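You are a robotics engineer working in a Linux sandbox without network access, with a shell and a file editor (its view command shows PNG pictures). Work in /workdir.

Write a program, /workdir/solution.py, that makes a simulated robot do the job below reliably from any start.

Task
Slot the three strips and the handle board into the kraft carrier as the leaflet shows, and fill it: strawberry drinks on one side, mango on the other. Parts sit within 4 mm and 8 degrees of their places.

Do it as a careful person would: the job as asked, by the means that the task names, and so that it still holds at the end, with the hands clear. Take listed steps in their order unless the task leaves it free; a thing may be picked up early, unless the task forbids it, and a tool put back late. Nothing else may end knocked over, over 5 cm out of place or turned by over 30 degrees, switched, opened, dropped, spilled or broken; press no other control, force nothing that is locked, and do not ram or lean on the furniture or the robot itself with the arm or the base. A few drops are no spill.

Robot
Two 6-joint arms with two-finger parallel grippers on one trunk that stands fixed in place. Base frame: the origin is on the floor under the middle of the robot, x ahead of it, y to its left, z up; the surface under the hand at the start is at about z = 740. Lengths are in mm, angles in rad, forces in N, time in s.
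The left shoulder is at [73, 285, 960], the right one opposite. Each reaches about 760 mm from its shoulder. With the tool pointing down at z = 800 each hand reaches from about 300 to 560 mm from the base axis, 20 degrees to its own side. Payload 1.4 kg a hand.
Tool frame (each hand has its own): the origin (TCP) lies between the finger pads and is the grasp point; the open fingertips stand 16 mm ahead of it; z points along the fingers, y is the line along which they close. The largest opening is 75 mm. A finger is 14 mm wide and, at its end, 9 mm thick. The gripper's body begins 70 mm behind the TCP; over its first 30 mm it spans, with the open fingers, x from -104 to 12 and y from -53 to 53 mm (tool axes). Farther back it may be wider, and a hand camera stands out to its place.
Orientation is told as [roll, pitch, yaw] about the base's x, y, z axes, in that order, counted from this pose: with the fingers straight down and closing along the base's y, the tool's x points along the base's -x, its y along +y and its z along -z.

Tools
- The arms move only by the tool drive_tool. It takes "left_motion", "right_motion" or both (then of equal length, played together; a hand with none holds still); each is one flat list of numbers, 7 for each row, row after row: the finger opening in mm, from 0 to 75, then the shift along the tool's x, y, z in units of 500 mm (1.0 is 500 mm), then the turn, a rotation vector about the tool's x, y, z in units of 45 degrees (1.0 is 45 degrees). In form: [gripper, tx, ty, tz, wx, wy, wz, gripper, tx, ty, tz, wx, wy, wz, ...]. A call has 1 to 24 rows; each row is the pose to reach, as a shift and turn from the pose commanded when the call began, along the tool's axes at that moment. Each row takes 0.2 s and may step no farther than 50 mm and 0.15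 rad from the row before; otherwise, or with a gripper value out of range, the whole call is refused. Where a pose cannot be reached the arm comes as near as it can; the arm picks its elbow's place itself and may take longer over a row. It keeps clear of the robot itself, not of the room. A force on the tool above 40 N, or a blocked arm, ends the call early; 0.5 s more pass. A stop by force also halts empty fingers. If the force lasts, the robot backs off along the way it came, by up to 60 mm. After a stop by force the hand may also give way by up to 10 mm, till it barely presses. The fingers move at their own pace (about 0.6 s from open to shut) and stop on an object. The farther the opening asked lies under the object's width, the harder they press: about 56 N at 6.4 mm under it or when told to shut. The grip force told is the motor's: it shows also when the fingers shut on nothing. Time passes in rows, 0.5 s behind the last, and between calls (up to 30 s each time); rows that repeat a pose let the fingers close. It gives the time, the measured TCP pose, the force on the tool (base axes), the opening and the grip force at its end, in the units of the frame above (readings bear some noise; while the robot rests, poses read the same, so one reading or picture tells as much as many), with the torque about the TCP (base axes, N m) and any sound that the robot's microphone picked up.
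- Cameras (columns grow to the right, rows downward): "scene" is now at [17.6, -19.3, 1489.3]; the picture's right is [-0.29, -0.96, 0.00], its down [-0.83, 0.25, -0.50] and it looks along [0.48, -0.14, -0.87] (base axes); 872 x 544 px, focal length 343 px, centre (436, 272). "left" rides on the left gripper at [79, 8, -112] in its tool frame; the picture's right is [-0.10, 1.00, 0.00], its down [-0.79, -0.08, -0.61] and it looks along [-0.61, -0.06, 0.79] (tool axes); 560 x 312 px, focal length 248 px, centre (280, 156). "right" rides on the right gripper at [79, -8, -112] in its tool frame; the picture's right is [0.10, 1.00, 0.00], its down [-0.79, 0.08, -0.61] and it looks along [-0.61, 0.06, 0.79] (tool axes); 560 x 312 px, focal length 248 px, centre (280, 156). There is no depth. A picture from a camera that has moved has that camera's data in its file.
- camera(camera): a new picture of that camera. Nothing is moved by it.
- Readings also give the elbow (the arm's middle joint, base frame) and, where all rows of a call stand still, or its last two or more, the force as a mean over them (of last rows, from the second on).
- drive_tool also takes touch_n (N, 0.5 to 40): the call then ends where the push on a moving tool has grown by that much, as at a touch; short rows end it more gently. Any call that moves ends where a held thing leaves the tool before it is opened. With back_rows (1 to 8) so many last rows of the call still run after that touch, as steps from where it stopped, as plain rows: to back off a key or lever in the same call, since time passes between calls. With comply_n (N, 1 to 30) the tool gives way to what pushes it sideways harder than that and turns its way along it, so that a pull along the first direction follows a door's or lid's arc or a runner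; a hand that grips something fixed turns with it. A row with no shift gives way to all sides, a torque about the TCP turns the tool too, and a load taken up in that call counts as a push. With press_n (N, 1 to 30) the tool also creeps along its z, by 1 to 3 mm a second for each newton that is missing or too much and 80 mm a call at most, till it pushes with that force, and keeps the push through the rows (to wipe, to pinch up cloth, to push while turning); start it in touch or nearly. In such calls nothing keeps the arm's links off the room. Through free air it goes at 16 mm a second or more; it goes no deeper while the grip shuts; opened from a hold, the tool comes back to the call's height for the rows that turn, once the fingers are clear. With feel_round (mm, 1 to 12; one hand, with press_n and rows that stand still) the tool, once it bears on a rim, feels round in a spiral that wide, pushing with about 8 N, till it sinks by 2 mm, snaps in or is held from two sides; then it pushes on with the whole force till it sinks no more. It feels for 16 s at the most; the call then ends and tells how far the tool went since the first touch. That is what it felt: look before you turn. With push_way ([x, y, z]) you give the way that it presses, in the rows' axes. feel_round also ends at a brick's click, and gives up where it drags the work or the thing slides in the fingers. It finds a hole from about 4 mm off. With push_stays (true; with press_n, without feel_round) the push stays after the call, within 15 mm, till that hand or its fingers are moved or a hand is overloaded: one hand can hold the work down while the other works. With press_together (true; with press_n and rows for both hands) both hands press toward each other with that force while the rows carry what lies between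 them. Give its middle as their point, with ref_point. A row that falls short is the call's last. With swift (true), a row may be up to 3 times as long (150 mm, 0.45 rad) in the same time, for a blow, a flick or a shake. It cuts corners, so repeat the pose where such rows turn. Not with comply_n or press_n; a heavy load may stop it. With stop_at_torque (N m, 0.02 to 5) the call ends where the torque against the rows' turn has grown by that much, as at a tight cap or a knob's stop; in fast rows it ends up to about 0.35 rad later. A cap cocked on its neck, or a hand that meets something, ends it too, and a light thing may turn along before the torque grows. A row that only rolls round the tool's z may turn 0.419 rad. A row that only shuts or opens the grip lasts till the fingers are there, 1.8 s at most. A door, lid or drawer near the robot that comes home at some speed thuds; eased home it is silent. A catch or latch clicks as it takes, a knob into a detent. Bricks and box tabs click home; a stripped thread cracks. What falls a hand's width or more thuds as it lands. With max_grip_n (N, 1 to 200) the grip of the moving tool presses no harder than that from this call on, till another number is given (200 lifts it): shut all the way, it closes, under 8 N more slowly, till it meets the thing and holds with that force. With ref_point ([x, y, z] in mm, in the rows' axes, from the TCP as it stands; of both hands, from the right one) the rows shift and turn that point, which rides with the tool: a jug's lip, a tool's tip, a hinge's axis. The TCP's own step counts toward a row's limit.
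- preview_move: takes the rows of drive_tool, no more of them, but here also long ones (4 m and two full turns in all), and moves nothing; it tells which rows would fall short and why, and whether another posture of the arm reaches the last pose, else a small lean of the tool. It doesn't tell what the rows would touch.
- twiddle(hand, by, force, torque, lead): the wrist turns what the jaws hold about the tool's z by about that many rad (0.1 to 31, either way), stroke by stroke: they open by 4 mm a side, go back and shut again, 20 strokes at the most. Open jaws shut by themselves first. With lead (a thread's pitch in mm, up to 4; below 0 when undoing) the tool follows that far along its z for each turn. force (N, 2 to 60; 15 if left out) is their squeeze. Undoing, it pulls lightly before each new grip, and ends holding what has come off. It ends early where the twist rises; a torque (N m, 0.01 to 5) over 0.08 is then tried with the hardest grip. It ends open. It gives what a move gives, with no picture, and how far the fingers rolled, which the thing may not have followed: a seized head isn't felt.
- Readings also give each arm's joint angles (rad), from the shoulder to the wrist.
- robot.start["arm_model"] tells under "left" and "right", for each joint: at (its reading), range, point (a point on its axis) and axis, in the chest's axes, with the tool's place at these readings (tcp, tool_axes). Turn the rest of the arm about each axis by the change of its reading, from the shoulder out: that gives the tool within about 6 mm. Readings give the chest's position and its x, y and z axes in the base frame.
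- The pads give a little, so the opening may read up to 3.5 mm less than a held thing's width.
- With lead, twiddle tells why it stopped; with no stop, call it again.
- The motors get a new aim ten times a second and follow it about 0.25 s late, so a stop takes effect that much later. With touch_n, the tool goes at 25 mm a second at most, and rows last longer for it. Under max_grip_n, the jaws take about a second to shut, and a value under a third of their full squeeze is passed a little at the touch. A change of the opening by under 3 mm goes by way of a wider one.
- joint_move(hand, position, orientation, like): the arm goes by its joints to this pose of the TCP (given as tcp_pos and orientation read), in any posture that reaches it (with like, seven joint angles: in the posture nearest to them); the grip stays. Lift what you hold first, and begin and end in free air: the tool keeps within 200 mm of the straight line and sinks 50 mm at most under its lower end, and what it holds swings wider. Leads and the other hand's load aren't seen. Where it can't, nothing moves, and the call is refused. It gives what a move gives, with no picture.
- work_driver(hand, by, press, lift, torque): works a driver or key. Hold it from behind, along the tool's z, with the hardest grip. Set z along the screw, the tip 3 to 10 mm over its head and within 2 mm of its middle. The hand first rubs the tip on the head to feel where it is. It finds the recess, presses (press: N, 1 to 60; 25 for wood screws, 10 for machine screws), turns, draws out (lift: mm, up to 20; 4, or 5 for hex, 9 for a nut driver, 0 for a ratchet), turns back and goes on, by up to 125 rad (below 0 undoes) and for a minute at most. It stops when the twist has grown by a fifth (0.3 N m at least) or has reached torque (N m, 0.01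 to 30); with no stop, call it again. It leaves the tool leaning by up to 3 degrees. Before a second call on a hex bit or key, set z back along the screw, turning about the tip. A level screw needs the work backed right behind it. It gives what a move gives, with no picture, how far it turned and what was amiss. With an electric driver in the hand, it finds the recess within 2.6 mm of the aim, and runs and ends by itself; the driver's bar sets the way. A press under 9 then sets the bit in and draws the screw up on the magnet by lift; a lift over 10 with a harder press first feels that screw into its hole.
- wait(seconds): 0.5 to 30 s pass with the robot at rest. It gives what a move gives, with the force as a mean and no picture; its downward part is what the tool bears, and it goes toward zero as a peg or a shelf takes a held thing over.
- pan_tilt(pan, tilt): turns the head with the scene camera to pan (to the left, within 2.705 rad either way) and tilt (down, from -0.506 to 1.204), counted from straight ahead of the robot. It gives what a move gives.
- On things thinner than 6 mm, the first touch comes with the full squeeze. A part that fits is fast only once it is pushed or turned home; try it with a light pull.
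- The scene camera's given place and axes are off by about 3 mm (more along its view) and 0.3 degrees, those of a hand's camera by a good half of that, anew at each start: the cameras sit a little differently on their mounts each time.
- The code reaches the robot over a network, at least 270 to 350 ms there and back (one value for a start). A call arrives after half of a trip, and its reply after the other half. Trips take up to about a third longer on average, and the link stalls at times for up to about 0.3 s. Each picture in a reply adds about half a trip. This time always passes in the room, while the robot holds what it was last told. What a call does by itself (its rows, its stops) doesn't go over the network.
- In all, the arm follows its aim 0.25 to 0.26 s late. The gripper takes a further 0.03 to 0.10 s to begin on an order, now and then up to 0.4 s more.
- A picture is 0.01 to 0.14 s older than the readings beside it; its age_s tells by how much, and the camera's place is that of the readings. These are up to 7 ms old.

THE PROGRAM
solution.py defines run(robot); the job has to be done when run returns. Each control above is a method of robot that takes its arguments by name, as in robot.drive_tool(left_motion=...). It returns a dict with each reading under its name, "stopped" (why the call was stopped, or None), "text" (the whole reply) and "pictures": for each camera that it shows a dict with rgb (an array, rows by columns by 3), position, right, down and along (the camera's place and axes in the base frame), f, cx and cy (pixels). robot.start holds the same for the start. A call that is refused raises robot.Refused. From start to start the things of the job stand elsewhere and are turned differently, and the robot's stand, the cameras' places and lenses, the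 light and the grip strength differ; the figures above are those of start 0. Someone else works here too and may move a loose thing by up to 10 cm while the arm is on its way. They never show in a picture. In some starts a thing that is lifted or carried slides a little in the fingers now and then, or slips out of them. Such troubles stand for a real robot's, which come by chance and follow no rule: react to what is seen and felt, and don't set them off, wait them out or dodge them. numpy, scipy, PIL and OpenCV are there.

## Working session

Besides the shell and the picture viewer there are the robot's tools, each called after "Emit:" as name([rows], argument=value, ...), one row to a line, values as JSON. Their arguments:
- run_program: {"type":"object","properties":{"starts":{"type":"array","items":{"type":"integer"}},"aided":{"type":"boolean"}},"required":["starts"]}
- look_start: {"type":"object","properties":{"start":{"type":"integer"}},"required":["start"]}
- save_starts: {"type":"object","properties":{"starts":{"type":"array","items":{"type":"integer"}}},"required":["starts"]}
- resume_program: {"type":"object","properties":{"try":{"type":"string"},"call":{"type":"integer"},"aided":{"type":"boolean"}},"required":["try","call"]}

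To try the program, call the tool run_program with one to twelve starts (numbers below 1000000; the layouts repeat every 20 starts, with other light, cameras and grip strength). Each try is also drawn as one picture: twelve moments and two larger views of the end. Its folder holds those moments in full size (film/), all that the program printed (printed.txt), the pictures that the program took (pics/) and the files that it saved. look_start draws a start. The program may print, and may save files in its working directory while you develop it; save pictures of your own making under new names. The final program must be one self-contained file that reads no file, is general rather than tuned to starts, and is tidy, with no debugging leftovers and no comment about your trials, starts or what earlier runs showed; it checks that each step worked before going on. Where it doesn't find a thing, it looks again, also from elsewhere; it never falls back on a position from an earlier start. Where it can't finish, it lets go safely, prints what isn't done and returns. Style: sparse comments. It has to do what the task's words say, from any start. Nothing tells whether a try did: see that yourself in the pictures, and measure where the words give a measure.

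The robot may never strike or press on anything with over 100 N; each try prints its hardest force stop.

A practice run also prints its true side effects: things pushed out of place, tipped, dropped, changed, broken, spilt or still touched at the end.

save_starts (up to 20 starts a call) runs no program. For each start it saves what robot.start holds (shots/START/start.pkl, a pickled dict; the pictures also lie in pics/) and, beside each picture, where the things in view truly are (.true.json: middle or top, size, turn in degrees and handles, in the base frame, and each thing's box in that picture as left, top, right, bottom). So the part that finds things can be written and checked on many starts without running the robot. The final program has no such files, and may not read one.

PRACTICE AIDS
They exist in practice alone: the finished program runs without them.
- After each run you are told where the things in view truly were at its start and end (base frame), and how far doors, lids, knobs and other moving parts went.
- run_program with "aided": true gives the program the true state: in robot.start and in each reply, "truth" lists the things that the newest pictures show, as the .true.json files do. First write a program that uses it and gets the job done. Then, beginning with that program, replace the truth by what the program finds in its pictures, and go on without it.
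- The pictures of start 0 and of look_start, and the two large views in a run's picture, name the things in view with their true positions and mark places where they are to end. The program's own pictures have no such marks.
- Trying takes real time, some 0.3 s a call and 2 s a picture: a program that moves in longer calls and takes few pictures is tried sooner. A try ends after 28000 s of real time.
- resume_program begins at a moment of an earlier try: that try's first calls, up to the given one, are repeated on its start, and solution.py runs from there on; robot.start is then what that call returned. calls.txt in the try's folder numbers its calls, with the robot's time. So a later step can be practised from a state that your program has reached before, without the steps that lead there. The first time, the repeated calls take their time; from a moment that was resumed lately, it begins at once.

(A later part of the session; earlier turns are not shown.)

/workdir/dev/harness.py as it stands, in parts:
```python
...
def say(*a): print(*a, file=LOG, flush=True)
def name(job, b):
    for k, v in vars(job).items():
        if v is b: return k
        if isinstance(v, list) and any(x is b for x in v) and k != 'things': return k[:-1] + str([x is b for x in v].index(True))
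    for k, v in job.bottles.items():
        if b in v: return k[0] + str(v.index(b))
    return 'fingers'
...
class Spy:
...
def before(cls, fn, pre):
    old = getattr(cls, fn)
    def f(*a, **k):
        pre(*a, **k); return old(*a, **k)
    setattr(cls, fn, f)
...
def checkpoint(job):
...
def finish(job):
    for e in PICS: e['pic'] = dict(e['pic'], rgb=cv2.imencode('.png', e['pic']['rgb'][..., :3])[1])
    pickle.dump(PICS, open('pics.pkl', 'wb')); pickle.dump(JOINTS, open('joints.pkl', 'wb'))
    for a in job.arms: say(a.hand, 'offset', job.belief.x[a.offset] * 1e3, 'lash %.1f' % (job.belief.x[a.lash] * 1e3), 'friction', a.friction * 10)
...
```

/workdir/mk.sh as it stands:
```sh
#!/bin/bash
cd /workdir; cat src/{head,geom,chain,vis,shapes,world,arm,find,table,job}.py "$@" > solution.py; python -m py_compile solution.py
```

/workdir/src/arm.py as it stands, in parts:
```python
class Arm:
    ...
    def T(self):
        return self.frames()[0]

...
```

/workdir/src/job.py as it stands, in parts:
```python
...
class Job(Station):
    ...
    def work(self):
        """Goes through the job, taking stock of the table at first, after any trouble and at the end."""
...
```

Emit:
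run_program(starts=[6,7,8,10,12,15,16,19], aided=true)

```text
start 6: the program crashed; ended at 5 s after 1 calls; force stops 0; side effects: none; picture: runs/018_start6/film.png
truly, at the start (base frame, mm): kraft drinks carrier middle [305.0, 50.0, 765.0], turned -90.0 degrees; cross strip middle [270.0, 235.0, 771.0], turned -90.0 degrees; cross strip middle [315.0, 235.0, 771.0], turned -90.0 degrees; cross strip middle [360.0, 235.0, 771.0], turned -90.0 degrees; handle board middle [437.0, 180.0, 798.0], turned -90.0 degrees; strawberry drink middle [406.0, -134.0, 782.0], turned -87.0 degrees; strawberry drink middle [249.0, -84.0, 782.0], turned -17.0 degrees; strawberry drink middle [263.0, -147.0, 782.0], turned 98.0 degrees; strawberry drink middle [396.0, -72.0, 782.0], turned -12.0 degrees; mango drink middle [410.0, 17.0, 782.0], turned -114.0 degrees; mango drink middle [220.0, -3.0, 782.0], turned 98.0 degrees; mango drink middle [333.0, -156.0, 782.0], turned -108.0 degrees; mango drink middle [494.0, -212.0, 782.0], turned -173.0 degrees; double-sided tape roll middle [295.0, -325.0, 752.0], turned -90.0 degrees; narrow hub middle [415.0, -350.0, 793.0], turned -90.0 degrees; leaflet middle [575.0, 50.0, 873.0], turned -90.0 degrees
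truly, at the end (base frame, mm): kraft drinks carrier middle [305.0, 50.0, 765.0], turned -90.0 degrees; cross strip middle [270.0, 235.0, 771.0], turned -90.0 degrees; cross strip middle [315.0, 235.0, 771.0], turned -90.0 degrees; cross strip middle [360.0, 235.0, 771.0], turned -90.0 degrees; handle board middle [437.0, 180.0, 798.0], turned -90.0 degrees; strawberry drink middle [406.0, -134.0, 782.0], turned -87.0 degrees; strawberry drink middle [249.0, -84.0, 782.0], turned -17.0 degrees; strawberry drink middle [263.0, -147.0, 782.0], turned 98.0 degrees; strawberry drink middle [396.0, -72.0, 782.0], turned -12.0 degrees; mango drink middle [410.0, 17.0, 782.0], turned -114.0 degrees; mango drink middle [220.0, -3.0, 782.0], turned 98.0 degrees; mango drink middle [333.0, -156.0, 782.0], turned -108.0 degrees; mango drink middle [494.0, -212.0, 782.0], turned -173.0 degrees; double-sided tape roll middle [295.0, -325.0, 752.0], turned -90.0 degrees; narrow hub middle [415.0, -350.0, 793.0], turned -90.0 degrees; leaflet middle [575.0, 50.0, 873.0], turned -90.0 degrees
Traceback (most recent call last):
  File "solution.py", line 1767, in run
    job.work(); print('seated',sum(map(job.seated,job.parts)))
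    ~~~~~~~~^^
  File "solution.py", line 1646, in work
    self.take_stock(troubles % 3 == 2)
    ~~~~~~~~~~~~~~~^^^^^^^^^^^^^^^^^^^
  File "solution.py", line 1635, in take_stock
    self.survey()
    ~~~~~~~~~~~^^
  File "solution.py", line 1204, in survey
    self.park(arm)
    ~~~~~~~~~^^^^^
  File "solution.py", line 1112, in park
    self.travel(arm, arm.rest)
    ~~~~~~~~~~~^^^^^^^^^^^^^^^
  File "solution.py", line 1689, in f
    r = old(*a, **k); after(r, *a, **k); return r
                      ~~~~~^^^^^^^^^^^^
  File "solution.py", line 1721, in <lambda>
    spy(Station, 'travel', lambda r, j, arm, goal: say(' travel', arm.hand, goal[:3, 3], 'yaw %.0f tilt %.0f' % (np.degrees(np.arctan2(-goal[0, 1], goal[1, 1])), -np.degrees(np.arcsin(goal[2, 0]))), 'miss %.1f' % arm.miss(goal)))
                                                   ~~~^^^^^^^^^^^^^^^^^^^^^^^^^^^^^^^^^^^^^^^^^^^^^^^^^^^^^^^^^^^^^^^^^^^^^^^^^^^^^^^^^^^^^^^^^^^^^^^^^^^^^^^^^^^^^^^^^^^^^^^^^^^^^^^^^^^^^^^^^^^^^^^^^^^^^^^^^^^^^^^^^^^^^^^^^^^^^^
  File "solution.py", line 1666, in say
    def say(*a): print(*a, file=LOG, flush=True)
                 ~~~~~^^^^^^^^^^^^^^^^^^^^^^^^^^
TypeError: print() got an unexpected keyword argument 'file'

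During handling of the above exception, another exception occurred:

Traceback (most recent call last):
  File "solution.py", line 1768, in run
    finally: finish(job)
             ~~~~~~^^^^^
  File "solution.py", line 1753, in finish
    for a in job.arms: say(a.hand, 'offset', job.belief.x[a.offset] * 1e3, 'lash %.1f' % (job.belief.x[a.lash] * 1e3), 'friction', a.friction * 10)
                       ~~~^^^^^^^^^^^^^^^^^^^^^^^^^^^^^^^^^^^^^^^^^^^^^^^^^^^^^^^^^^^^^^^^^^^^^^^^^^^^^^^^^^^^^^^^^^^^^^^^^^^^^^^^^^^^^^^^^^^^^^^^^
  File "solution.py", line 1666, in say
    def say(*a): print(*a, file=LOG, flush=True)
                 ~~~~~^^^^^^^^^^^^^^^^^^^^^^^^^^
TypeError: print() got an unexpected keyword argument 'file'

start 7: the program crashed; ended at 6 s after 1 calls; force stops 0; side effects: none; picture: runs/018_start7/film.png
truly, at the start (base frame, mm): kraft drinks carrier middle [320.0, -19.0, 765.0], turned -91.0 degrees; cross strip middle [270.0, 135.0, 771.0], turned -90.0 degrees; cross strip middle [315.0, 135.0, 771.0], turned -90.0 degrees; cross strip middle [360.0, 135.0, 771.0], turned -90.0 degrees; handle board middle [437.0, 80.0, 798.0], turned -90.0 degrees; strawberry drink middle [223.0, -109.0, 782.0], turned -74.0 degrees; strawberry drink middle [316.0, -300.0, 782.0], turned -25.0 degrees; strawberry drink middle [245.0, -193.0, 782.0], turned 112.0 degrees; strawberry drink middle [384.0, -352.0, 782.0], turned -175.0 degrees; mango drink middle [417.0, -78.0, 782.0], turned -116.0 degrees; mango drink middle [469.0, -308.0, 782.0], turned -31.0 degrees; mango drink middle [325.0, -214.0, 782.0], turned -76.0 degrees; mango drink middle [387.0, -215.0, 782.0], turned -177.0 degrees; double-sided tape roll middle [295.0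, -425.0, 752.0], turned -90.0 degrees; narrow hub middle [415.0, -450.0, 793.0], turned -90.0 degrees; leaflet middle [565.0, -37.0, 873.0], turned -93.0 degrees
truly, at the end (base frame, mm): kraft drinks carrier middle [320.0, -19.0, 765.0], turned -91.0 degrees; cross strip middle [270.0, 135.0, 771.0], turned -90.0 degrees; cross strip middle [315.0, 135.0, 771.0], turned -90.0 degrees; cross strip middle [360.0, 135.0, 771.0], turned -90.0 degrees; handle board middle [437.0, 80.0, 798.0], turned -90.0 degrees; strawberry drink middle [223.0, -109.0, 782.0], turned -74.0 degrees; strawberry drink middle [316.0, -300.0, 782.0], turned -25.0 degrees; strawberry drink middle [245.0, -193.0, 782.0], turned 112.0 degrees; strawberry drink middle [384.0, -352.0, 782.0], turned -175.0 degrees; mango drink middle [417.0, -78.0, 782.0], turned -116.0 degrees; mango drink middle [469.0, -308.0, 782.0], turned -31.0 degrees; mango drink middle [325.0, -214.0, 782.0], turned -76.0 degrees; mango drink middle [387.0, -215.0, 782.0], turned -177.0 degrees; double-sided tape roll middle [295.0, -425.0, 752.0], turned -90.0 degrees; narrow hub middle [415.0, -450.0, 793.0], turned -90.0 degrees; leaflet middle [565.0, -37.0, 873.0], turned -93.0 degrees
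Traceback (most recent call last):
  File "solution.py", line 1767, in run
    job.work(); print('seated',sum(map(job.seated,job.parts)))
    ~~~~~~~~^^
  File "solution.py", line 1646, in work
    self.take_stock(troubles % 3 == 2)
    ~~~~~~~~~~~~~~~^^^^^^^^^^^^^^^^^^^
  File "solution.py", line 1635, in take_stock
    self.survey()
    ~~~~~~~~~~~^^
  File "solution.py", line 1204, in survey
    self.park(arm)
    ~~~~~~~~~^^^^^
  File "solution.py", line 1112, in park
    self.travel(arm, arm.rest)
    ~~~~~~~~~~~^^^^^^^^^^^^^^^
  File "solution.py", line 1689, in f
    r = old(*a, **k); after(r, *a, **k); return r
                      ~~~~~^^^^^^^^^^^^
  File "solution.py", line 1721, in <lambda>
    spy(Station, 'travel', lambda r, j, arm, goal: say(' travel', arm.hand, goal[:3, 3], 'yaw %.0f tilt %.0f' % (np.degrees(np.arctan2(-goal[0, 1], goal[1, 1])), -np.degrees(np.arcsin(goal[2, 0]))), 'miss %.1f' % arm.miss(goal)))
                                                   ~~~^^^^^^^^^^^^^^^^^^^^^^^^^^^^^^^^^^^^^^^^^^^^^^^^^^^^^^^^^^^^^^^^^^^^^^^^^^^^^^^^^^^^^^^^^^^^^^^^^^^^^^^^^^^^^^^^^^^^^^^^^^^^^^^^^^^^^^^^^^^^^^^^^^^^^^^^^^^^^^^^^^^^^^^^^^^^^^
  File "solution.py", line 1666, in say
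    def say(*a): print(*a, file=LOG, flush=True)
                 ~~~~~^^^^^^^^^^^^^^^^^^^^^^^^^^
TypeError: print() got an unexpected keyword argument 'file'

During handling of the above exception, another exception occurred:

Traceback (most recent call last):
  File "solution.py", line 1768, in run
    finally: finish(job)
             ~~~~~~^^^^^
  File "solution.py", line 1753, in finish
    for a in job.arms: say(a.hand, 'offset', job.belief.x[a.offset] * 1e3, 'lash %.1f' % (job.belief.x[a.lash] * 1e3), 'friction', a.friction * 10)
                       ~~~^^^^^^^^^^^^^^^^^^^^^^^^^^^^^^^^^^^^^^^^^^^^^^^^^^^^^^^^^^^^^^^^^^^^^^^^^^^^^^^^^^^^^^^^^^^^^^^^^^^^^^^^^^^^^^^^^^^^^^^^^
  File "solution.py", line 1666, in say
    def say(*a): print(*a, file=LOG, flush=True)
                 ~~~~~^^^^^^^^^^^^^^^^^^^^^^^^^^
TypeError: print() got an unexpected keyword argument 'file'

start 8: the program crashed; ended at 5 s after 1 calls; force stops 0; side effects: none; picture: runs/018_start8/film.png
truly, at the start (base frame, mm): kraft drinks carrier middle [442.0, 13.0, 765.0], turned -104.0 degrees; cross strip middle [370.0, 185.0, 771.0], turned -90.0 degrees; cross strip middle [415.0, 185.0, 771.0], turned -90.0 degrees; cross strip middle [460.0, 185.0, 771.0], turned -90.0 degrees; handle board middle [537.0, 130.0, 798.0], turned -90.0 degrees; strawberry drink middle [356.0, -133.0, 782.0], turned -98.0 degrees; strawberry drink middle [511.0, -127.0, 782.0], turned -108.0 degrees; strawberry drink middle [395.0, -269.0, 782.0], turned -12.0 degrees; strawberry drink middle [434.0, -139.0, 782.0], turned 119.0 degrees; mango drink middle [544.0, -60.0, 782.0], turned 92.0 degrees; mango drink middle [358.0, -193.0, 782.0], turned 28.0 degrees; mango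 drink middle [422.0, -204.0, 782.0], turned 168.0 degrees; mango drink middle [468.0, -280.0, 782.0], turned 174.0 degrees; tape dispenser middle [424.0, -540.0, 785.0], turned -90.0 degrees; double-sided tape roll middle [395.0, -375.0, 752.0], turned -90.0 degrees; narrow hub middle [515.0, -400.0, 793.0], turned -90.0 degrees
truly, at the end (base frame, mm): kraft drinks carrier middle [442.0, 13.0, 765.0], turned -104.0 degrees; cross strip middle [370.0, 185.0, 771.0], turned -90.0 degrees; cross strip middle [415.0, 185.0, 771.0], turned -90.0 degrees; cross strip middle [460.0, 185.0, 771.0], turned -90.0 degrees; handle board middle [537.0, 130.0, 798.0], turned -90.0 degrees; strawberry drink middle [356.0, -133.0, 782.0], turned -98.0 degrees; strawberry drink middle [511.0, -127.0, 782.0], turned -108.0 degrees; strawberry drink middle [395.0, -269.0, 782.0], turned -12.0 degrees; strawberry drink middle [434.0, -139.0, 782.0], turned 119.0 degrees; mango drink middle [544.0, -60.0, 782.0], turned 92.0 degrees; mango drink middle [358.0, -193.0, 782.0], turned 28.0 degrees; mango drink middle [422.0, -204.0, 782.0], turned 168.0 degrees; mango drink middle [468.0, -280.0, 782.0], turned 174.0 degrees; tape dispenser middle [424.0, -540.0, 785.0], turned -90.0 degrees; double-sided tape roll middle [395.0, -375.0, 752.0], turned -90.0 degrees; narrow hub middle [515.0, -400.0, 793.0], turned -90.0 degrees
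Traceback (most recent call last):
  File "solution.py", line 1767, in run
    job.work(); print('seated',sum(map(job.seated,job.parts)))
    ~~~~~~~~^^
  File "solution.py", line 1646, in work
    self.take_stock(troubles % 3 == 2)
    ~~~~~~~~~~~~~~~^^^^^^^^^^^^^^^^^^^
  File "solution.py", line 1635, in take_stock
    self.survey()
    ~~~~~~~~~~~^^
  File "solution.py", line 1204, in survey
    self.park(arm)
    ~~~~~~~~~^^^^^
  File "solution.py", line 1112, in park
    self.travel(arm, arm.rest)
    ~~~~~~~~~~~^^^^^^^^^^^^^^^
  File "solution.py", line 1689, in f
    r = old(*a, **k); after(r, *a, **k); return r
                      ~~~~~^^^^^^^^^^^^
  File "solution.py", line 1721, in <lambda>
    spy(Station, 'travel', lambda r, j, arm, goal: say(' travel', arm.hand, goal[:3, 3], 'yaw %.0f tilt %.0f' % (np.degrees(np.arctan2(-goal[0, 1], goal[1, 1])), -np.degrees(np.arcsin(goal[2, 0]))), 'miss %.1f' % arm.miss(goal)))
                                                   ~~~^^^^^^^^^^^^^^^^^^^^^^^^^^^^^^^^^^^^^^^^^^^^^^^^^^^^^^^^^^^^^^^^^^^^^^^^^^^^^^^^^^^^^^^^^^^^^^^^^^^^^^^^^^^^^^^^^^^^^^^^^^^^^^^^^^^^^^^^^^^^^^^^^^^^^^^^^^^^^^^^^^^^^^^^^^^^^^
  File "solution.py", line 1666, in say
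    def say(*a): print(*a, file=LOG, flush=True)
                 ~~~~~^^^^^^^^^^^^^^^^^^^^^^^^^^
TypeError: print() got an unexpected keyword argument 'file'

During handling of the above exception, another exception occurred:

Traceback (most recent call last):
  File "solution.py", line 1768, in run
    finally: finish(job)
             ~~~~~~^^^^^
  File "solution.py", line 1753, in finish
    for a in job.arms: say(a.hand, 'offset', job.belief.x[a.offset] * 1e3, 'lash %.1f' % (job.belief.x[a.lash] * 1e3), 'friction', a.friction * 10)
                       ~~~^^^^^^^^^^^^^^^^^^^^^^^^^^^^^^^^^^^^^^^^^^^^^^^^^^^^^^^^^^^^^^^^^^^^^^^^^^^^^^^^^^^^^^^^^^^^^^^^^^^^^^^^^^^^^^^^^^^^^^^^^
  File "solution.py", line 1666, in say
    def say(*a): print(*a, file=LOG, flush=True)
                 ~~~~~^^^^^^^^^^^^^^^^^^^^^^^^^^
TypeError: print() got an unexpected keyword argument 'file'

start 10: the program crashed; ended at 7 s after 2 calls; force stops 0; side effects: none; picture: runs/018_start10/film.png
truly, at the start (base frame, mm): kraft drinks carrier middle [314.0, -85.0, 765.0], turned -72.0 degrees; cross strip middle [270.0, 85.0, 771.0], turned -90.0 degrees; cross strip middle [315.0, 85.0, 771.0], turned -90.0 degrees; cross strip middle [360.0, 85.0, 771.0], turned -90.0 degrees; handle board middle [437.0, 30.0, 798.0], turned -90.0 degrees; strawberry drink middle [246.0, -234.0, 782.0], turned 36.0 degrees; strawberry drink middle [342.0, -258.0, 782.0], turned -139.0 degrees; strawberry drink middle [305.0, -354.0, 782.0], turned -122.0 degrees; strawberry drink middle [516.0, -368.0, 782.0], turned 173.0 degrees; mango drink middle [234.0, -347.0, 782.0], turned -122.0 degrees; mango drink middle [430.0, -126.0, 782.0], turned -166.0 degrees; mango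 drink middle [428.0, -203.0, 782.0], turned -135.0 degrees; mango drink middle [415.0, -323.0, 782.0], turned 7.0 degrees; double-sided tape roll middle [295.0, -475.0, 752.0], turned -90.0 degrees; narrow hub middle [415.0, -500.0, 793.0], turned -90.0 degrees; leaflet middle [571.0, -100.0, 873.0], turned -90.0 degrees
truly, at the end (base frame, mm): kraft drinks carrier middle [314.0, -85.0, 765.0], turned -72.0 degrees; cross strip middle [270.0, 85.0, 771.0], turned -90.0 degrees; cross strip middle [315.0, 85.0, 771.0], turned -90.0 degrees; cross strip middle [360.0, 85.0, 771.0], turned -90.0 degrees; handle board middle [437.0, 30.0, 798.0], turned -90.0 degrees; strawberry drink middle [246.0, -234.0, 782.0], turned 36.0 degrees; strawberry drink middle [342.0, -258.0, 782.0], turned -139.0 degrees; strawberry drink middle [305.0, -354.0, 782.0], turned -122.0 degrees; strawberry drink middle [516.0, -368.0, 782.0], turned 173.0 degrees; mango drink middle [234.0, -347.0, 782.0], turned -122.0 degrees; mango drink middle [430.0, -126.0, 782.0], turned -166.0 degrees; mango drink middle [428.0, -203.0, 782.0], turned -135.0 degrees; mango drink middle [415.0, -323.0, 782.0], turned 7.0 degrees; double-sided tape roll middle [295.0, -475.0, 752.0], turned -90.0 degrees; narrow hub middle [415.0, -500.0, 793.0], turned -90.0 degrees; tape dispenser middle [324.0, -640.0, 785.0], turned -90.0 degrees
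Traceback (most recent call last):
  File "solution.py", line 1767, in run
    job.work(); print('seated',sum(map(job.seated,job.parts)))
    ~~~~~~~~^^
  File "solution.py", line 1646, in work
    self.take_stock(troubles % 3 == 2)
    ~~~~~~~~~~~~~~~^^^^^^^^^^^^^^^^^^^
  File "solution.py", line 1635, in take_stock
    self.survey()
    ~~~~~~~~~~~^^
  File "solution.py", line 1204, in survey
    self.park(arm)
    ~~~~~~~~~^^^^^
  File "solution.py", line 1112, in park
    self.travel(arm, arm.rest)
    ~~~~~~~~~~~^^^^^^^^^^^^^^^
  File "solution.py", line 1689, in f
    r = old(*a, **k); after(r, *a, **k); return r
                      ~~~~~^^^^^^^^^^^^
  File "solution.py", line 1721, in <lambda>
    spy(Station, 'travel', lambda r, j, arm, goal: say(' travel', arm.hand, goal[:3, 3], 'yaw %.0f tilt %.0f' % (np.degrees(np.arctan2(-goal[0, 1], goal[1, 1])), -np.degrees(np.arcsin(goal[2, 0]))), 'miss %.1f' % arm.miss(goal)))
                                                   ~~~^^^^^^^^^^^^^^^^^^^^^^^^^^^^^^^^^^^^^^^^^^^^^^^^^^^^^^^^^^^^^^^^^^^^^^^^^^^^^^^^^^^^^^^^^^^^^^^^^^^^^^^^^^^^^^^^^^^^^^^^^^^^^^^^^^^^^^^^^^^^^^^^^^^^^^^^^^^^^^^^^^^^^^^^^^^^^^
  File "solution.py", line 1666, in say
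    def say(*a): print(*a, file=LOG, flush=True)
                 ~~~~~^^^^^^^^^^^^^^^^^^^^^^^^^^
TypeError: print() got an unexpected keyword argument 'file'

During handling of the above exception, another exception occurred:

Traceback (most recent call last):
  File "solution.py", line 1768, in run
    finally: finish(job)
             ~~~~~~^^^^^
  File "solution.py", line 1753, in finish
    for a in job.arms: say(a.hand, 'offset', job.belief.x[a.offset] * 1e3, 'lash %.1f' % (job.belief.x[a.lash] * 1e3), 'friction', a.friction * 10)
                       ~~~^^^^^^^^^^^^^^^^^^^^^^^^^^^^^^^^^^^^^^^^^^^^^^^^^^^^^^^^^^^^^^^^^^^^^^^^^^^^^^^^^^^^^^^^^^^^^^^^^^^^^^^^^^^^^^^^^^^^^^^^^
  File "solution.py", line 1666, in say
    def say(*a): print(*a, file=LOG, flush=True)
                 ~~~~~^^^^^^^^^^^^^^^^^^^^^^^^^^
TypeError: print() got an unexpected keyword argument 'file'

start 12: the program crashed; ended at 6 s after 1 calls; force stops 0; side effects: none; picture: runs/018_start12/film.png
truly, at the start (base frame, mm): kraft drinks carrier middle [261.0, -89.0, 765.0], turned -90.0 degrees; cross strip middle [270.0, 85.0, 771.0], turned -90.0 degrees; cross strip middle [315.0, 85.0, 771.0], turned -90.0 degrees; cross strip middle [360.0, 85.0, 771.0], turned -90.0 degrees; handle board middle [437.0, 30.0, 798.0], turned -90.0 degrees; strawberry drink middle [255.0, -256.0, 782.0], turned 36.0 degrees; strawberry drink middle [371.0, -151.0, 782.0], turned 165.0 degrees; strawberry drink middle [247.0, -355.0, 782.0], turned -93.0 degrees; strawberry drink middle [434.0, -162.0, 782.0], turned -80.0 degrees; mango drink middle [408.0, -233.0, 782.0], turned -121.0 degrees; mango drink middle [560.0, -304.0, 782.0], turned -102.0 degrees; mango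 drink middle [322.0, -217.0, 782.0], turned 171.0 degrees; mango drink middle [346.0, -311.0, 782.0], turned -147.0 degrees; double-sided tape roll middle [295.0, -475.0, 752.0], turned -90.0 degrees; leaflet middle [579.0, -39.0, 873.0], turned -90.0 degrees; narrow hub middle [415.0, -500.0, 793.0], turned -90.0 degrees
truly, at the end (base frame, mm): kraft drinks carrier middle [261.0, -89.0, 765.0], turned -90.0 degrees; cross strip middle [270.0, 85.0, 771.0], turned -90.0 degrees; cross strip middle [315.0, 85.0, 771.0], turned -90.0 degrees; cross strip middle [360.0, 85.0, 771.0], turned -90.0 degrees; handle board middle [437.0, 30.0, 798.0], turned -90.0 degrees; strawberry drink middle [255.0, -256.0, 782.0], turned 36.0 degrees; strawberry drink middle [371.0, -151.0, 782.0], turned 165.0 degrees; strawberry drink middle [247.0, -355.0, 782.0], turned -93.0 degrees; strawberry drink middle [434.0, -162.0, 782.0], turned -80.0 degrees; mango drink middle [408.0, -233.0, 782.0], turned -121.0 degrees; mango drink middle [560.0, -304.0, 782.0], turned -102.0 degrees; mango drink middle [322.0, -217.0, 782.0], turned 171.0 degrees; mango drink middle [346.0, -311.0, 782.0], turned -147.0 degrees; double-sided tape roll middle [295.0, -475.0, 752.0], turned -90.0 degrees; narrow hub middle [415.0, -500.0, 793.0], turned -90.0 degrees; tape dispenser middle [324.0, -640.0, 785.0], turned -90.0 degrees
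Traceback (most recent call last):
  File "solution.py", line 1767, in run
    job.work(); print('seated',sum(map(job.seated,job.parts)))
    ~~~~~~~~^^
  File "solution.py", line 1646, in work
    self.take_stock(troubles % 3 == 2)
    ~~~~~~~~~~~~~~~^^^^^^^^^^^^^^^^^^^
  File "solution.py", line 1635, in take_stock
    self.survey()
    ~~~~~~~~~~~^^
  File "solution.py", line 1204, in survey
    self.park(arm)
    ~~~~~~~~~^^^^^
  File "solution.py", line 1112, in park
    self.travel(arm, arm.rest)
    ~~~~~~~~~~~^^^^^^^^^^^^^^^
  File "solution.py", line 1689, in f
    r = old(*a, **k); after(r, *a, **k); return r
                      ~~~~~^^^^^^^^^^^^
  File "solution.py", line 1721, in <lambda>
    spy(Station, 'travel', lambda r, j, arm, goal: say(' travel', arm.hand, goal[:3, 3], 'yaw %.0f tilt %.0f' % (np.degrees(np.arctan2(-goal[0, 1], goal[1, 1])), -np.degrees(np.arcsin(goal[2, 0]))), 'miss %.1f' % arm.miss(goal)))
                                                   ~~~^^^^^^^^^^^^^^^^^^^^^^^^^^^^^^^^^^^^^^^^^^^^^^^^^^^^^^^^^^^^^^^^^^^^^^^^^^^^^^^^^^^^^^^^^^^^^^^^^^^^^^^^^^^^^^^^^^^^^^^^^^^^^^^^^^^^^^^^^^^^^^^^^^^^^^^^^^^^^^^^^^^^^^^^^^^^^^
  File "solution.py", line 1666, in say
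    def say(*a): print(*a, file=LOG, flush=True)
                 ~~~~~^^^^^^^^^^^^^^^^^^^^^^^^^^
TypeError: print() got an unexpected keyword argument 'file'

During handling of the above exception, another exception occurred:

Traceback (most recent call last):
  File "solution.py", line 1768, in run
    finally: finish(job)
             ~~~~~~^^^^^
  File "solution.py", line 1753, in finish
    for a in job.arms: say(a.hand, 'offset', job.belief.x[a.offset] * 1e3, 'lash %.1f' % (job.belief.x[a.lash] * 1e3), 'friction', a.friction * 10)
                       ~~~^^^^^^^^^^^^^^^^^^^^^^^^^^^^^^^^^^^^^^^^^^^^^^^^^^^^^^^^^^^^^^^^^^^^^^^^^^^^^^^^^^^^^^^^^^^^^^^^^^^^^^^^^^^^^^^^^^^^^^^^^
  File "solution.py", line 1666, in say
    def say(*a): print(*a, file=LOG, flush=True)
                 ~~~~~^^^^^^^^^^^^^^^^^^^^^^^^^^
TypeError: print() got an unexpected keyword argument 'file'

start 15: the program crashed; ended at 7 s after 2 calls; force stops 0; side effects: none; picture: runs/018_start15/film.png
truly, at the start (base frame, mm): kraft drinks carrier middle [291.0, -92.0, 765.0], turned 126.0 degrees; cross strip middle [270.0, 85.0, 771.0], turned -90.0 degrees; cross strip middle [315.0, 85.0, 771.0], turned -90.0 degrees; cross strip middle [360.0, 85.0, 771.0], turned -90.0 degrees; handle board middle [437.0, 30.0, 798.0], turned -90.0 degrees; strawberry drink middle [401.0, -271.0, 782.0], turned 16.0 degrees; strawberry drink middle [427.0, -400.0, 782.0], turned 50.0 degrees; strawberry drink middle [264.0, -365.0, 782.0], turned 179.0 degrees; strawberry drink middle [330.0, -257.0, 782.0], turned -127.0 degrees; mango drink middle [255.0, -258.0, 782.0], turned -88.0 degrees; mango drink middle [429.0, -120.0, 782.0], turned -16.0 degrees; mango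 drink middle [330.0, -348.0, 782.0], turned 73.0 degrees; mango drink middle [419.0, -211.0, 782.0], turned -172.0 degrees; double-sided tape roll middle [295.0, -475.0, 752.0], turned -90.0 degrees; narrow hub middle [415.0, -500.0, 793.0], turned -90.0 degrees; leaflet middle [567.0, -88.0, 873.0], turned -90.0 degrees
truly, at the end (base frame, mm): kraft drinks carrier middle [291.0, -92.0, 765.0], turned 126.0 degrees; cross strip middle [270.0, 85.0, 771.0], turned -90.0 degrees; cross strip middle [315.0, 85.0, 771.0], turned -90.0 degrees; cross strip middle [360.0, 85.0, 771.0], turned -90.0 degrees; handle board middle [437.0, 30.0, 798.0], turned -90.0 degrees; strawberry drink middle [401.0, -271.0, 782.0], turned 16.0 degrees; strawberry drink middle [427.0, -400.0, 782.0], turned 50.0 degrees; strawberry drink middle [264.0, -365.0, 782.0], turned 179.0 degrees; strawberry drink middle [330.0, -257.0, 782.0], turned -127.0 degrees; mango drink middle [255.0, -258.0, 782.0], turned -88.0 degrees; mango drink middle [429.0, -120.0, 782.0], turned -16.0 degrees; mango drink middle [330.0, -348.0, 782.0], turned 73.0 degrees; mango drink middle [419.0, -211.0, 782.0], turned -172.0 degrees; double-sided tape roll middle [295.0, -475.0, 752.0], turned -90.0 degrees; narrow hub middle [415.0, -500.0, 793.0], turned -90.0 degrees; leaflet middle [567.0, -88.0, 873.0], turned -90.0 degrees
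Traceback (most recent call last):
  File "solution.py", line 1767, in run
    job.work(); print('seated',sum(map(job.seated,job.parts)))
    ~~~~~~~~^^
  File "solution.py", line 1646, in work
    self.take_stock(troubles % 3 == 2)
    ~~~~~~~~~~~~~~~^^^^^^^^^^^^^^^^^^^
  File "solution.py", line 1635, in take_stock
    self.survey()
    ~~~~~~~~~~~^^
  File "solution.py", line 1204, in survey
    self.park(arm)
    ~~~~~~~~~^^^^^
  File "solution.py", line 1112, in park
    self.travel(arm, arm.rest)
    ~~~~~~~~~~~^^^^^^^^^^^^^^^
  File "solution.py", line 1689, in f
    r = old(*a, **k); after(r, *a, **k); return r
                      ~~~~~^^^^^^^^^^^^
  File "solution.py", line 1721, in <lambda>
    spy(Station, 'travel', lambda r, j, arm, goal: say(' travel', arm.hand, goal[:3, 3], 'yaw %.0f tilt %.0f' % (np.degrees(np.arctan2(-goal[0, 1], goal[1, 1])), -np.degrees(np.arcsin(goal[2, 0]))), 'miss %.1f' % arm.miss(goal)))
                                                   ~~~^^^^^^^^^^^^^^^^^^^^^^^^^^^^^^^^^^^^^^^^^^^^^^^^^^^^^^^^^^^^^^^^^^^^^^^^^^^^^^^^^^^^^^^^^^^^^^^^^^^^^^^^^^^^^^^^^^^^^^^^^^^^^^^^^^^^^^^^^^^^^^^^^^^^^^^^^^^^^^^^^^^^^^^^^^^^^^
  File "solution.py", line 1666, in say
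    def say(*a): print(*a, file=LOG, flush=True)
                 ~~~~~^^^^^^^^^^^^^^^^^^^^^^^^^^
TypeError: print() got an unexpected keyword argument 'file'

During handling of the above exception, another exception occurred:

Traceback (most recent call last):
  File "solution.py", line 1768, in run
    finally: finish(job)
             ~~~~~~^^^^^
  File "solution.py", line 1753, in finish
    for a in job.arms: say(a.hand, 'offset', job.belief.x[a.offset] * 1e3, 'lash %.1f' % (job.belief.x[a.lash] * 1e3), 'friction', a.friction * 10)
                       ~~~^^^^^^^^^^^^^^^^^^^^^^^^^^^^^^^^^^^^^^^^^^^^^^^^^^^^^^^^^^^^^^^^^^^^^^^^^^^^^^^^^^^^^^^^^^^^^^^^^^^^^^^^^^^^^^^^^^^^^^^^^
  File "solution.py", line 1666, in say
    def say(*a): print(*a, file=LOG, flush=True)
                 ~~~~~^^^^^^^^^^^^^^^^^^^^^^^^^^
TypeError: print() got an unexpected keyword argument 'file'

start 16: the program crashed; ended at 5 s after 1 calls; force stops 0; side effects: none; picture: runs/018_start16/film.png
truly, at the start (base frame, mm): kraft drinks carrier middle [385.0, 74.0, 765.0], turned -89.0 degrees; cross strip middle [370.0, 235.0, 771.0], turned -90.0 degrees; cross strip middle [415.0, 235.0, 771.0], turned -90.0 degrees; cross strip middle [460.0, 235.0, 771.0], turned -90.0 degrees; handle board middle [537.0, 180.0, 798.0], turned -90.0 degrees; strawberry drink middle [536.0, -233.0, 782.0], turned -66.0 degrees; strawberry drink middle [383.0, -131.0, 782.0], turned -59.0 degrees; strawberry drink middle [517.0, -138.0, 782.0], turned -173.0 degrees; strawberry drink middle [332.0, -214.0, 782.0], turned 110.0 degrees; mango drink middle [418.0, -216.0, 782.0], turned -90.0 degrees; mango drink middle [449.0, -147.0, 782.0], turned 85.0 degrees; mango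 drink middle [503.0, -54.0, 782.0], turned -157.0 degrees; mango drink middle [524.0, 39.0, 782.0], turned 103.0 degrees; tape dispenser middle [424.0, -490.0, 785.0], turned -90.0 degrees; double-sided tape roll middle [395.0, -325.0, 752.0], turned -90.0 degrees; kraft tape roll middle [395.0, -655.0, 758.0], turned -90.0 degrees
truly, at the end (base frame, mm): kraft drinks carrier middle [385.0, 74.0, 765.0], turned -89.0 degrees; cross strip middle [370.0, 235.0, 771.0], turned -90.0 degrees; cross strip middle [415.0, 235.0, 771.0], turned -90.0 degrees; cross strip middle [460.0, 235.0, 771.0], turned -90.0 degrees; handle board middle [537.0, 180.0, 798.0], turned -90.0 degrees; strawberry drink middle [536.0, -233.0, 782.0], turned -66.0 degrees; strawberry drink middle [383.0, -131.0, 782.0], turned -59.0 degrees; strawberry drink middle [517.0, -138.0, 782.0], turned -173.0 degrees; strawberry drink middle [332.0, -214.0, 782.0], turned 110.0 degrees; mango drink middle [418.0, -216.0, 782.0], turned -90.0 degrees; mango drink middle [449.0, -147.0, 782.0], turned 85.0 degrees; mango drink middle [503.0, -54.0, 782.0], turned -157.0 degrees; mango drink middle [524.0, 39.0, 782.0], turned 103.0 degrees; tape dispenser middle [424.0, -490.0, 785.0], turned -90.0 degrees; double-sided tape roll middle [395.0, -325.0, 752.0], turned -90.0 degrees; kraft tape roll middle [395.0, -655.0, 758.0], turned -90.0 degrees
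Traceback (most recent call last):
  File "solution.py", line 1767, in run
    job.work(); print('seated',sum(map(job.seated,job.parts)))
    ~~~~~~~~^^
  File "solution.py", line 1646, in work
    self.take_stock(troubles % 3 == 2)
    ~~~~~~~~~~~~~~~^^^^^^^^^^^^^^^^^^^
  File "solution.py", line 1635, in take_stock
    self.survey()
    ~~~~~~~~~~~^^
  File "solution.py", line 1204, in survey
    self.park(arm)
    ~~~~~~~~~^^^^^
  File "solution.py", line 1112, in park
    self.travel(arm, arm.rest)
    ~~~~~~~~~~~^^^^^^^^^^^^^^^
  File "solution.py", line 1689, in f
    r = old(*a, **k); after(r, *a, **k); return r
                      ~~~~~^^^^^^^^^^^^
  File "solution.py", line 1721, in <lambda>
    spy(Station, 'travel', lambda r, j, arm, goal: say(' travel', arm.hand, goal[:3, 3], 'yaw %.0f tilt %.0f' % (np.degrees(np.arctan2(-goal[0, 1], goal[1, 1])), -np.degrees(np.arcsin(goal[2, 0]))), 'miss %.1f' % arm.miss(goal)))
                                                   ~~~^^^^^^^^^^^^^^^^^^^^^^^^^^^^^^^^^^^^^^^^^^^^^^^^^^^^^^^^^^^^^^^^^^^^^^^^^^^^^^^^^^^^^^^^^^^^^^^^^^^^^^^^^^^^^^^^^^^^^^^^^^^^^^^^^^^^^^^^^^^^^^^^^^^^^^^^^^^^^^^^^^^^^^^^^^^^^^
  File "solution.py", line 1666, in say
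    def say(*a): print(*a, file=LOG, flush=True)
                 ~~~~~^^^^^^^^^^^^^^^^^^^^^^^^^^
TypeError: print() got an unexpected keyword argument 'file'

During handling of the above exception, another exception occurred:

Traceback (most recent call last):
  File "solution.py", line 1768, in run
    finally: finish(job)
             ~~~~~~^^^^^
  File "solution.py", line 1753, in finish
    for a in job.arms: say(a.hand, 'offset', job.belief.x[a.offset] * 1e3, 'lash %.1f' % (job.belief.x[a.lash] * 1e3), 'friction', a.friction * 10)
                       ~~~^^^^^^^^^^^^^^^^^^^^^^^^^^^^^^^^^^^^^^^^^^^^^^^^^^^^^^^^^^^^^^^^^^^^^^^^^^^^^^^^^^^^^^^^^^^^^^^^^^^^^^^^^^^^^^^^^^^^^^^^^
  File "solution.py", line 1666, in say
    def say(*a): print(*a, file=LOG, flush=True)
                 ~~~~~^^^^^^^^^^^^^^^^^^^^^^^^^^
TypeError: print() got an unexpected keyword argument 'file'

start 19: the program crashed; ended at 2 s after 1 calls; force stops 0; side effects: none; picture: runs/018_start19/film.png
truly, at the start (base frame, mm): kraft drinks carrier middle [430.0, -55.0, 765.0], turned -92.0 degrees; cross strip middle [420.0, 135.0, 771.0], turned -90.0 degrees; cross strip middle [465.0, 135.0, 771.0], turned -90.0 degrees; cross strip middle [510.0, 135.0, 771.0], turned -90.0 degrees; handle board middle [587.0, 80.0, 798.0], turned -90.0 degrees; strawberry drink middle [459.0, -197.0, 782.0], turned -168.0 degrees; strawberry drink middle [466.0, -267.0, 782.0], turned -100.0 degrees; strawberry drink middle [405.0, -311.0, 782.0], turned 107.0 degrees; strawberry drink middle [567.0, -299.0, 782.0], turned -126.0 degrees; mango drink middle [549.0, -224.0, 782.0], turned -118.0 degrees; mango drink middle [569.0, -121.0, 782.0], turned 133.0 degrees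; mango drink middle [589.0, -40.0, 782.0], turned -87.0 degrees; mango drink middle [534.0, -50.0, 782.0], turned 179.0 degrees; double-sided tape roll middle [445.0, -425.0, 752.0], turned -90.0 degrees; tape dispenser middle [474.0, -590.0, 785.0], turned -90.0 degrees; narrow hub middle [565.0, -450.0, 793.0], turned -90.0 degrees
truly, at the end (base frame, mm): kraft drinks carrier middle [430.0, -55.0, 765.0], turned -92.0 degrees; cross strip middle [420.0, 135.0, 771.0], turned -90.0 degrees; cross strip middle [465.0, 135.0, 771.0], turned -90.0 degrees; cross strip middle [510.0, 135.0, 771.0], turned -90.0 degrees; handle board middle [587.0, 80.0, 798.0], turned -90.0 degrees; strawberry drink middle [459.0, -197.0, 782.0], turned -168.0 degrees; strawberry drink middle [466.0, -267.0, 782.0], turned -100.0 degrees; strawberry drink middle [405.0, -311.0, 782.0], turned 107.0 degrees; strawberry drink middle [567.0, -299.0, 782.0], turned -126.0 degrees; mango drink middle [549.0, -224.0, 782.0], turned -118.0 degrees; mango drink middle [569.0, -121.0, 782.0], turned 133.0 degrees; mango drink middle [589.0, -40.0, 782.0], turned -87.0 degrees; mango drink middle [534.0, -50.0, 782.0], turned 179.0 degrees; double-sided tape roll middle [445.0, -425.0, 752.0], turned -90.0 degrees; tape dispenser middle [474.0, -590.0, 785.0], turned -90.0 degrees; narrow hub middle [565.0, -450.0, 793.0], turned -90.0 degrees
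Traceback (most recent call last):
  File "solution.py", line 1767, in run
    job.work(); print('seated',sum(map(job.seated,job.parts)))
    ~~~~~~~~^^
  File "solution.py", line 1646, in work
    self.take_stock(troubles % 3 == 2)
    ~~~~~~~~~~~~~~~^^^^^^^^^^^^^^^^^^^
  File "solution.py", line 1635, in take_stock
    self.survey()
    ~~~~~~~~~~~^^
  File "solution.py", line 1204, in survey
    self.park(arm)
    ~~~~~~~~~^^^^^
  File "solution.py", line 1112, in park
    self.travel(arm, arm.rest)
    ~~~~~~~~~~~^^^^^^^^^^^^^^^
  File "solution.py", line 1689, in f
    r = old(*a, **k); after(r, *a, **k); return r
                      ~~~~~^^^^^^^^^^^^
  File "solution.py", line 1721, in <lambda>
    spy(Station, 'travel', lambda r, j, arm, goal: say(' travel', arm.hand, goal[:3, 3], 'yaw %.0f tilt %.0f' % (np.degrees(np.arctan2(-goal[0, 1], goal[1, 1])), -np.degrees(np.arcsin(goal[2, 0]))), 'miss %.1f' % arm.miss(goal)))
                                                   ~~~^^^^^^^^^^^^^^^^^^^^^^^^^^^^^^^^^^^^^^^^^^^^^^^^^^^^^^^^^^^^^^^^^^^^^^^^^^^^^^^^^^^^^^^^^^^^^^^^^^^^^^^^^^^^^^^^^^^^^^^^^^^^^^^^^^^^^^^^^^^^^^^^^^^^^^^^^^^^^^^^^^^^^^^^^^^^^^
  File "solution.py", line 1666, in say
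    def say(*a): print(*a, file=LOG, flush=True)
                 ~~~~~^^^^^^^^^^^^^^^^^^^^^^^^^^
TypeError: print() got an unexpected keyword argument 'file'

During handling of the above exception, another exception occurred:

Traceback (most recent call last):
  File "solution.py", line 1768, in run
    finally: finish(job)
             ~~~~~~^^^^^
  File "solution.py", line 1753, in finish
    for a in job.arms: say(a.hand, 'offset', job.belief.x[a.offset] * 1e3, 'lash %.1f' % (job.belief.x[a.lash] * 1e3), 'friction', a.friction * 10)
                       ~~~^^^^^^^^^^^^^^^^^^^^^^^^^^^^^^^^^^^^^^^^^^^^^^^^^^^^^^^^^^^^^^^^^^^^^^^^^^^^^^^^^^^^^^^^^^^^^^^^^^^^^^^^^^^^^^^^^^^^^^^^^
  File "solution.py", line 1666, in say
    def say(*a): print(*a, file=LOG, flush=True)
                 ~~~~~^^^^^^^^^^^^^^^^^^^^^^^^^^
TypeError: print() got an unexpected keyword argument 'file'
```

```bash
cd /workdir && rm -rf runs/018_* && cat > dev/e9.py <<'EOF'
before(Job,'advance',lambda j: checkpoint(j))
before(Job,'pick',lambda j,p,a,G,*r: say('==== PICK',name(j,p),a.hand,p.T[:3,3]))
before(Job,'insert',lambda j,a,p,seat: say('==== INSERT',name(j,p),a.hand,seat[:3,3]))
_print=print
def print(*a,**k):
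    _print(*a,**k)
    if not k and a[0].startswith('Looking'): say('TROUBLE',a[1])
def run(robot):
    job=Job(Spy(robot))
    try:
        job.work(); print('seated',sum(map(job.seated,job.parts)))
    except Exception as e:
        say(traceback.format_exc()); print('CRASH',repr(e)[:100])
    finish(job)
EOF
./mk.sh dev/harness.py dev/e9.py
```

```text
(no output)
```

Emit:
run_program(starts=[19], aided=true)

```text
start 19: the program ran to its end; ended at 759 s after 387 calls; force stops 0; side effects: none; picture: runs/019_start19/film.png
truly, at the start (base frame, mm): kraft drinks carrier middle [430.0, -55.0, 765.0], turned -92.0 degrees; cross strip middle [420.0, 135.0, 771.0], turned -90.0 degrees; cross strip middle [465.0, 135.0, 771.0], turned -90.0 degrees; cross strip middle [510.0, 135.0, 771.0], turned -90.0 degrees; handle board middle [587.0, 80.0, 798.0], turned -90.0 degrees; strawberry drink middle [459.0, -197.0, 782.0], turned -168.0 degrees; strawberry drink middle [466.0, -267.0, 782.0], turned -100.0 degrees; strawberry drink middle [405.0, -311.0, 782.0], turned 107.0 degrees; strawberry drink middle [567.0, -299.0, 782.0], turned -126.0 degrees; mango drink middle [549.0, -224.0, 782.0], turned -118.0 degrees; mango drink middle [569.0, -121.0, 782.0], turned 133.0 degrees; mango drink middle [589.0, -40.0, 782.0], turned -87.0 degrees; mango drink middle [534.0, -50.0, 782.0], turned 179.0 degrees; double-sided tape roll middle [445.0, -425.0, 752.0], turned -90.0 degrees; tape dispenser middle [474.0, -590.0, 785.0], turned -90.0 degrees; narrow hub middle [565.0, -450.0, 793.0], turned -90.0 degrees
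truly, at the end (base frame, mm): kraft drinks carrier middle [428.0, -51.0, 765.0], turned -91.0 degrees; cross strip middle [429.0, -7.0, 771.0], turned -1.0 degrees; cross strip middle [429.0, -51.0, 771.0], turned -1.0 degrees; cross strip middle [428.0, -94.0, 771.0], turned -1.0 degrees; handle board middle [428.0, -51.0, 798.0], turned -91.0 degrees; strawberry drink middle [408.0, -72.0, 786.0], turned -179.0 degrees; strawberry drink middle [407.0, -30.0, 786.0], turned -96.0 degrees; strawberry drink middle [409.0, 15.0, 786.0], turned 77.0 degrees; strawberry drink middle [407.0, -115.0, 786.0], turned -88.0 degrees; mango drink middle [451.0, -29.0, 786.0], turned -129.0 degrees; mango drink middle [451.0, -117.0, 786.0], turned 77.0 degrees; mango drink middle [452.0, 15.0, 786.0], turned -90.0 degrees; mango drink middle [450.0, -73.0, 786.0], turned 149.0 degrees; double-sided tape roll middle [445.0, -425.0, 752.0], turned -90.0 degrees; tape dispenser middle [474.0, -590.0, 785.0], turned -90.0 degrees; narrow hub middle [565.0, -450.0, 793.0], turned -90.0 degrees
truly, parts that move: light switch rocker turns from -7 (shut) to 7 (open) degrees: 7 at the start, 7 to 7 on the way, 7 at the end
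seated 12
```

```bash
cd /workdir; ls; wc -l src/*.py dev/*.py; cat mk.sh; ls runs 2>/dev/null | tail
```

```text
__pycache__
dev
mk.sh
old
pics
runs
shots
solution.py
src
start0
tmp
   157 src/arm.py
    56 src/chain.py
   132 src/find.py
    55 src/geom.py
    24 src/head.py
   496 src/job.py
   172 src/shapes.py
   247 src/table.py
   237 src/vis.py
    84 src/world.py
    16 dev/a2.py
    55 dev/arm0.py
    40 dev/b1.py
     5 dev/b2.py
    39 dev/b3.py
    11 dev/b4.py
    75 dev/base.py
    37 dev/c1.py
    11 dev/ck.py
    28 dev/e1.py
    17 dev/e10.py
    21 dev/e2.py
    25 dev/e3.py
    70 dev/e4.py
    10 dev/e5.py
     8 dev/e6.py
    14 dev/e7.py
    21 dev/e8.py
    14 dev/e9.py
    10 dev/f1.py
    22 dev/f2.py
    42 dev/f3.py
    96 dev/harness.py
    15 dev/ins.py
     6 dev/j1.py
    40 dev/kin.py
     4 dev/load.py
    12 dev/mont.py
     5 dev/ov.py
     6 dev/ov2.py
    26 dev/p1.py
    18 dev/p2.py
    12 dev/p3.py
    14 dev/p4.py
    22 dev/plot.py
    23 dev/q1.py
    17 dev/q2.py
    20 dev/q3.py
     6 dev/q4.py
     8 dev/r1.py
     7 dev/s1.py
    16 dev/s2.py
    12 dev/s3.py
    32 dev/t1.py
    17 dev/t2.py
    10 dev/t3.py
    17 dev/t4.py
    38 dev/tools.py
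     9 dev/tr.py
    29 dev/view.py
  2788 total
#!/bin/bash
cd /workdir; cat src/{head,geom,chain,vis,shapes,world,arm,find,table,job}.py "$@" > solution.py; python -m py_compile solution.py
014_start6
015_start0
015_start4
015_start6
015_start7
015_start8
015_start9
016_start6
017_start6
019_start19
```

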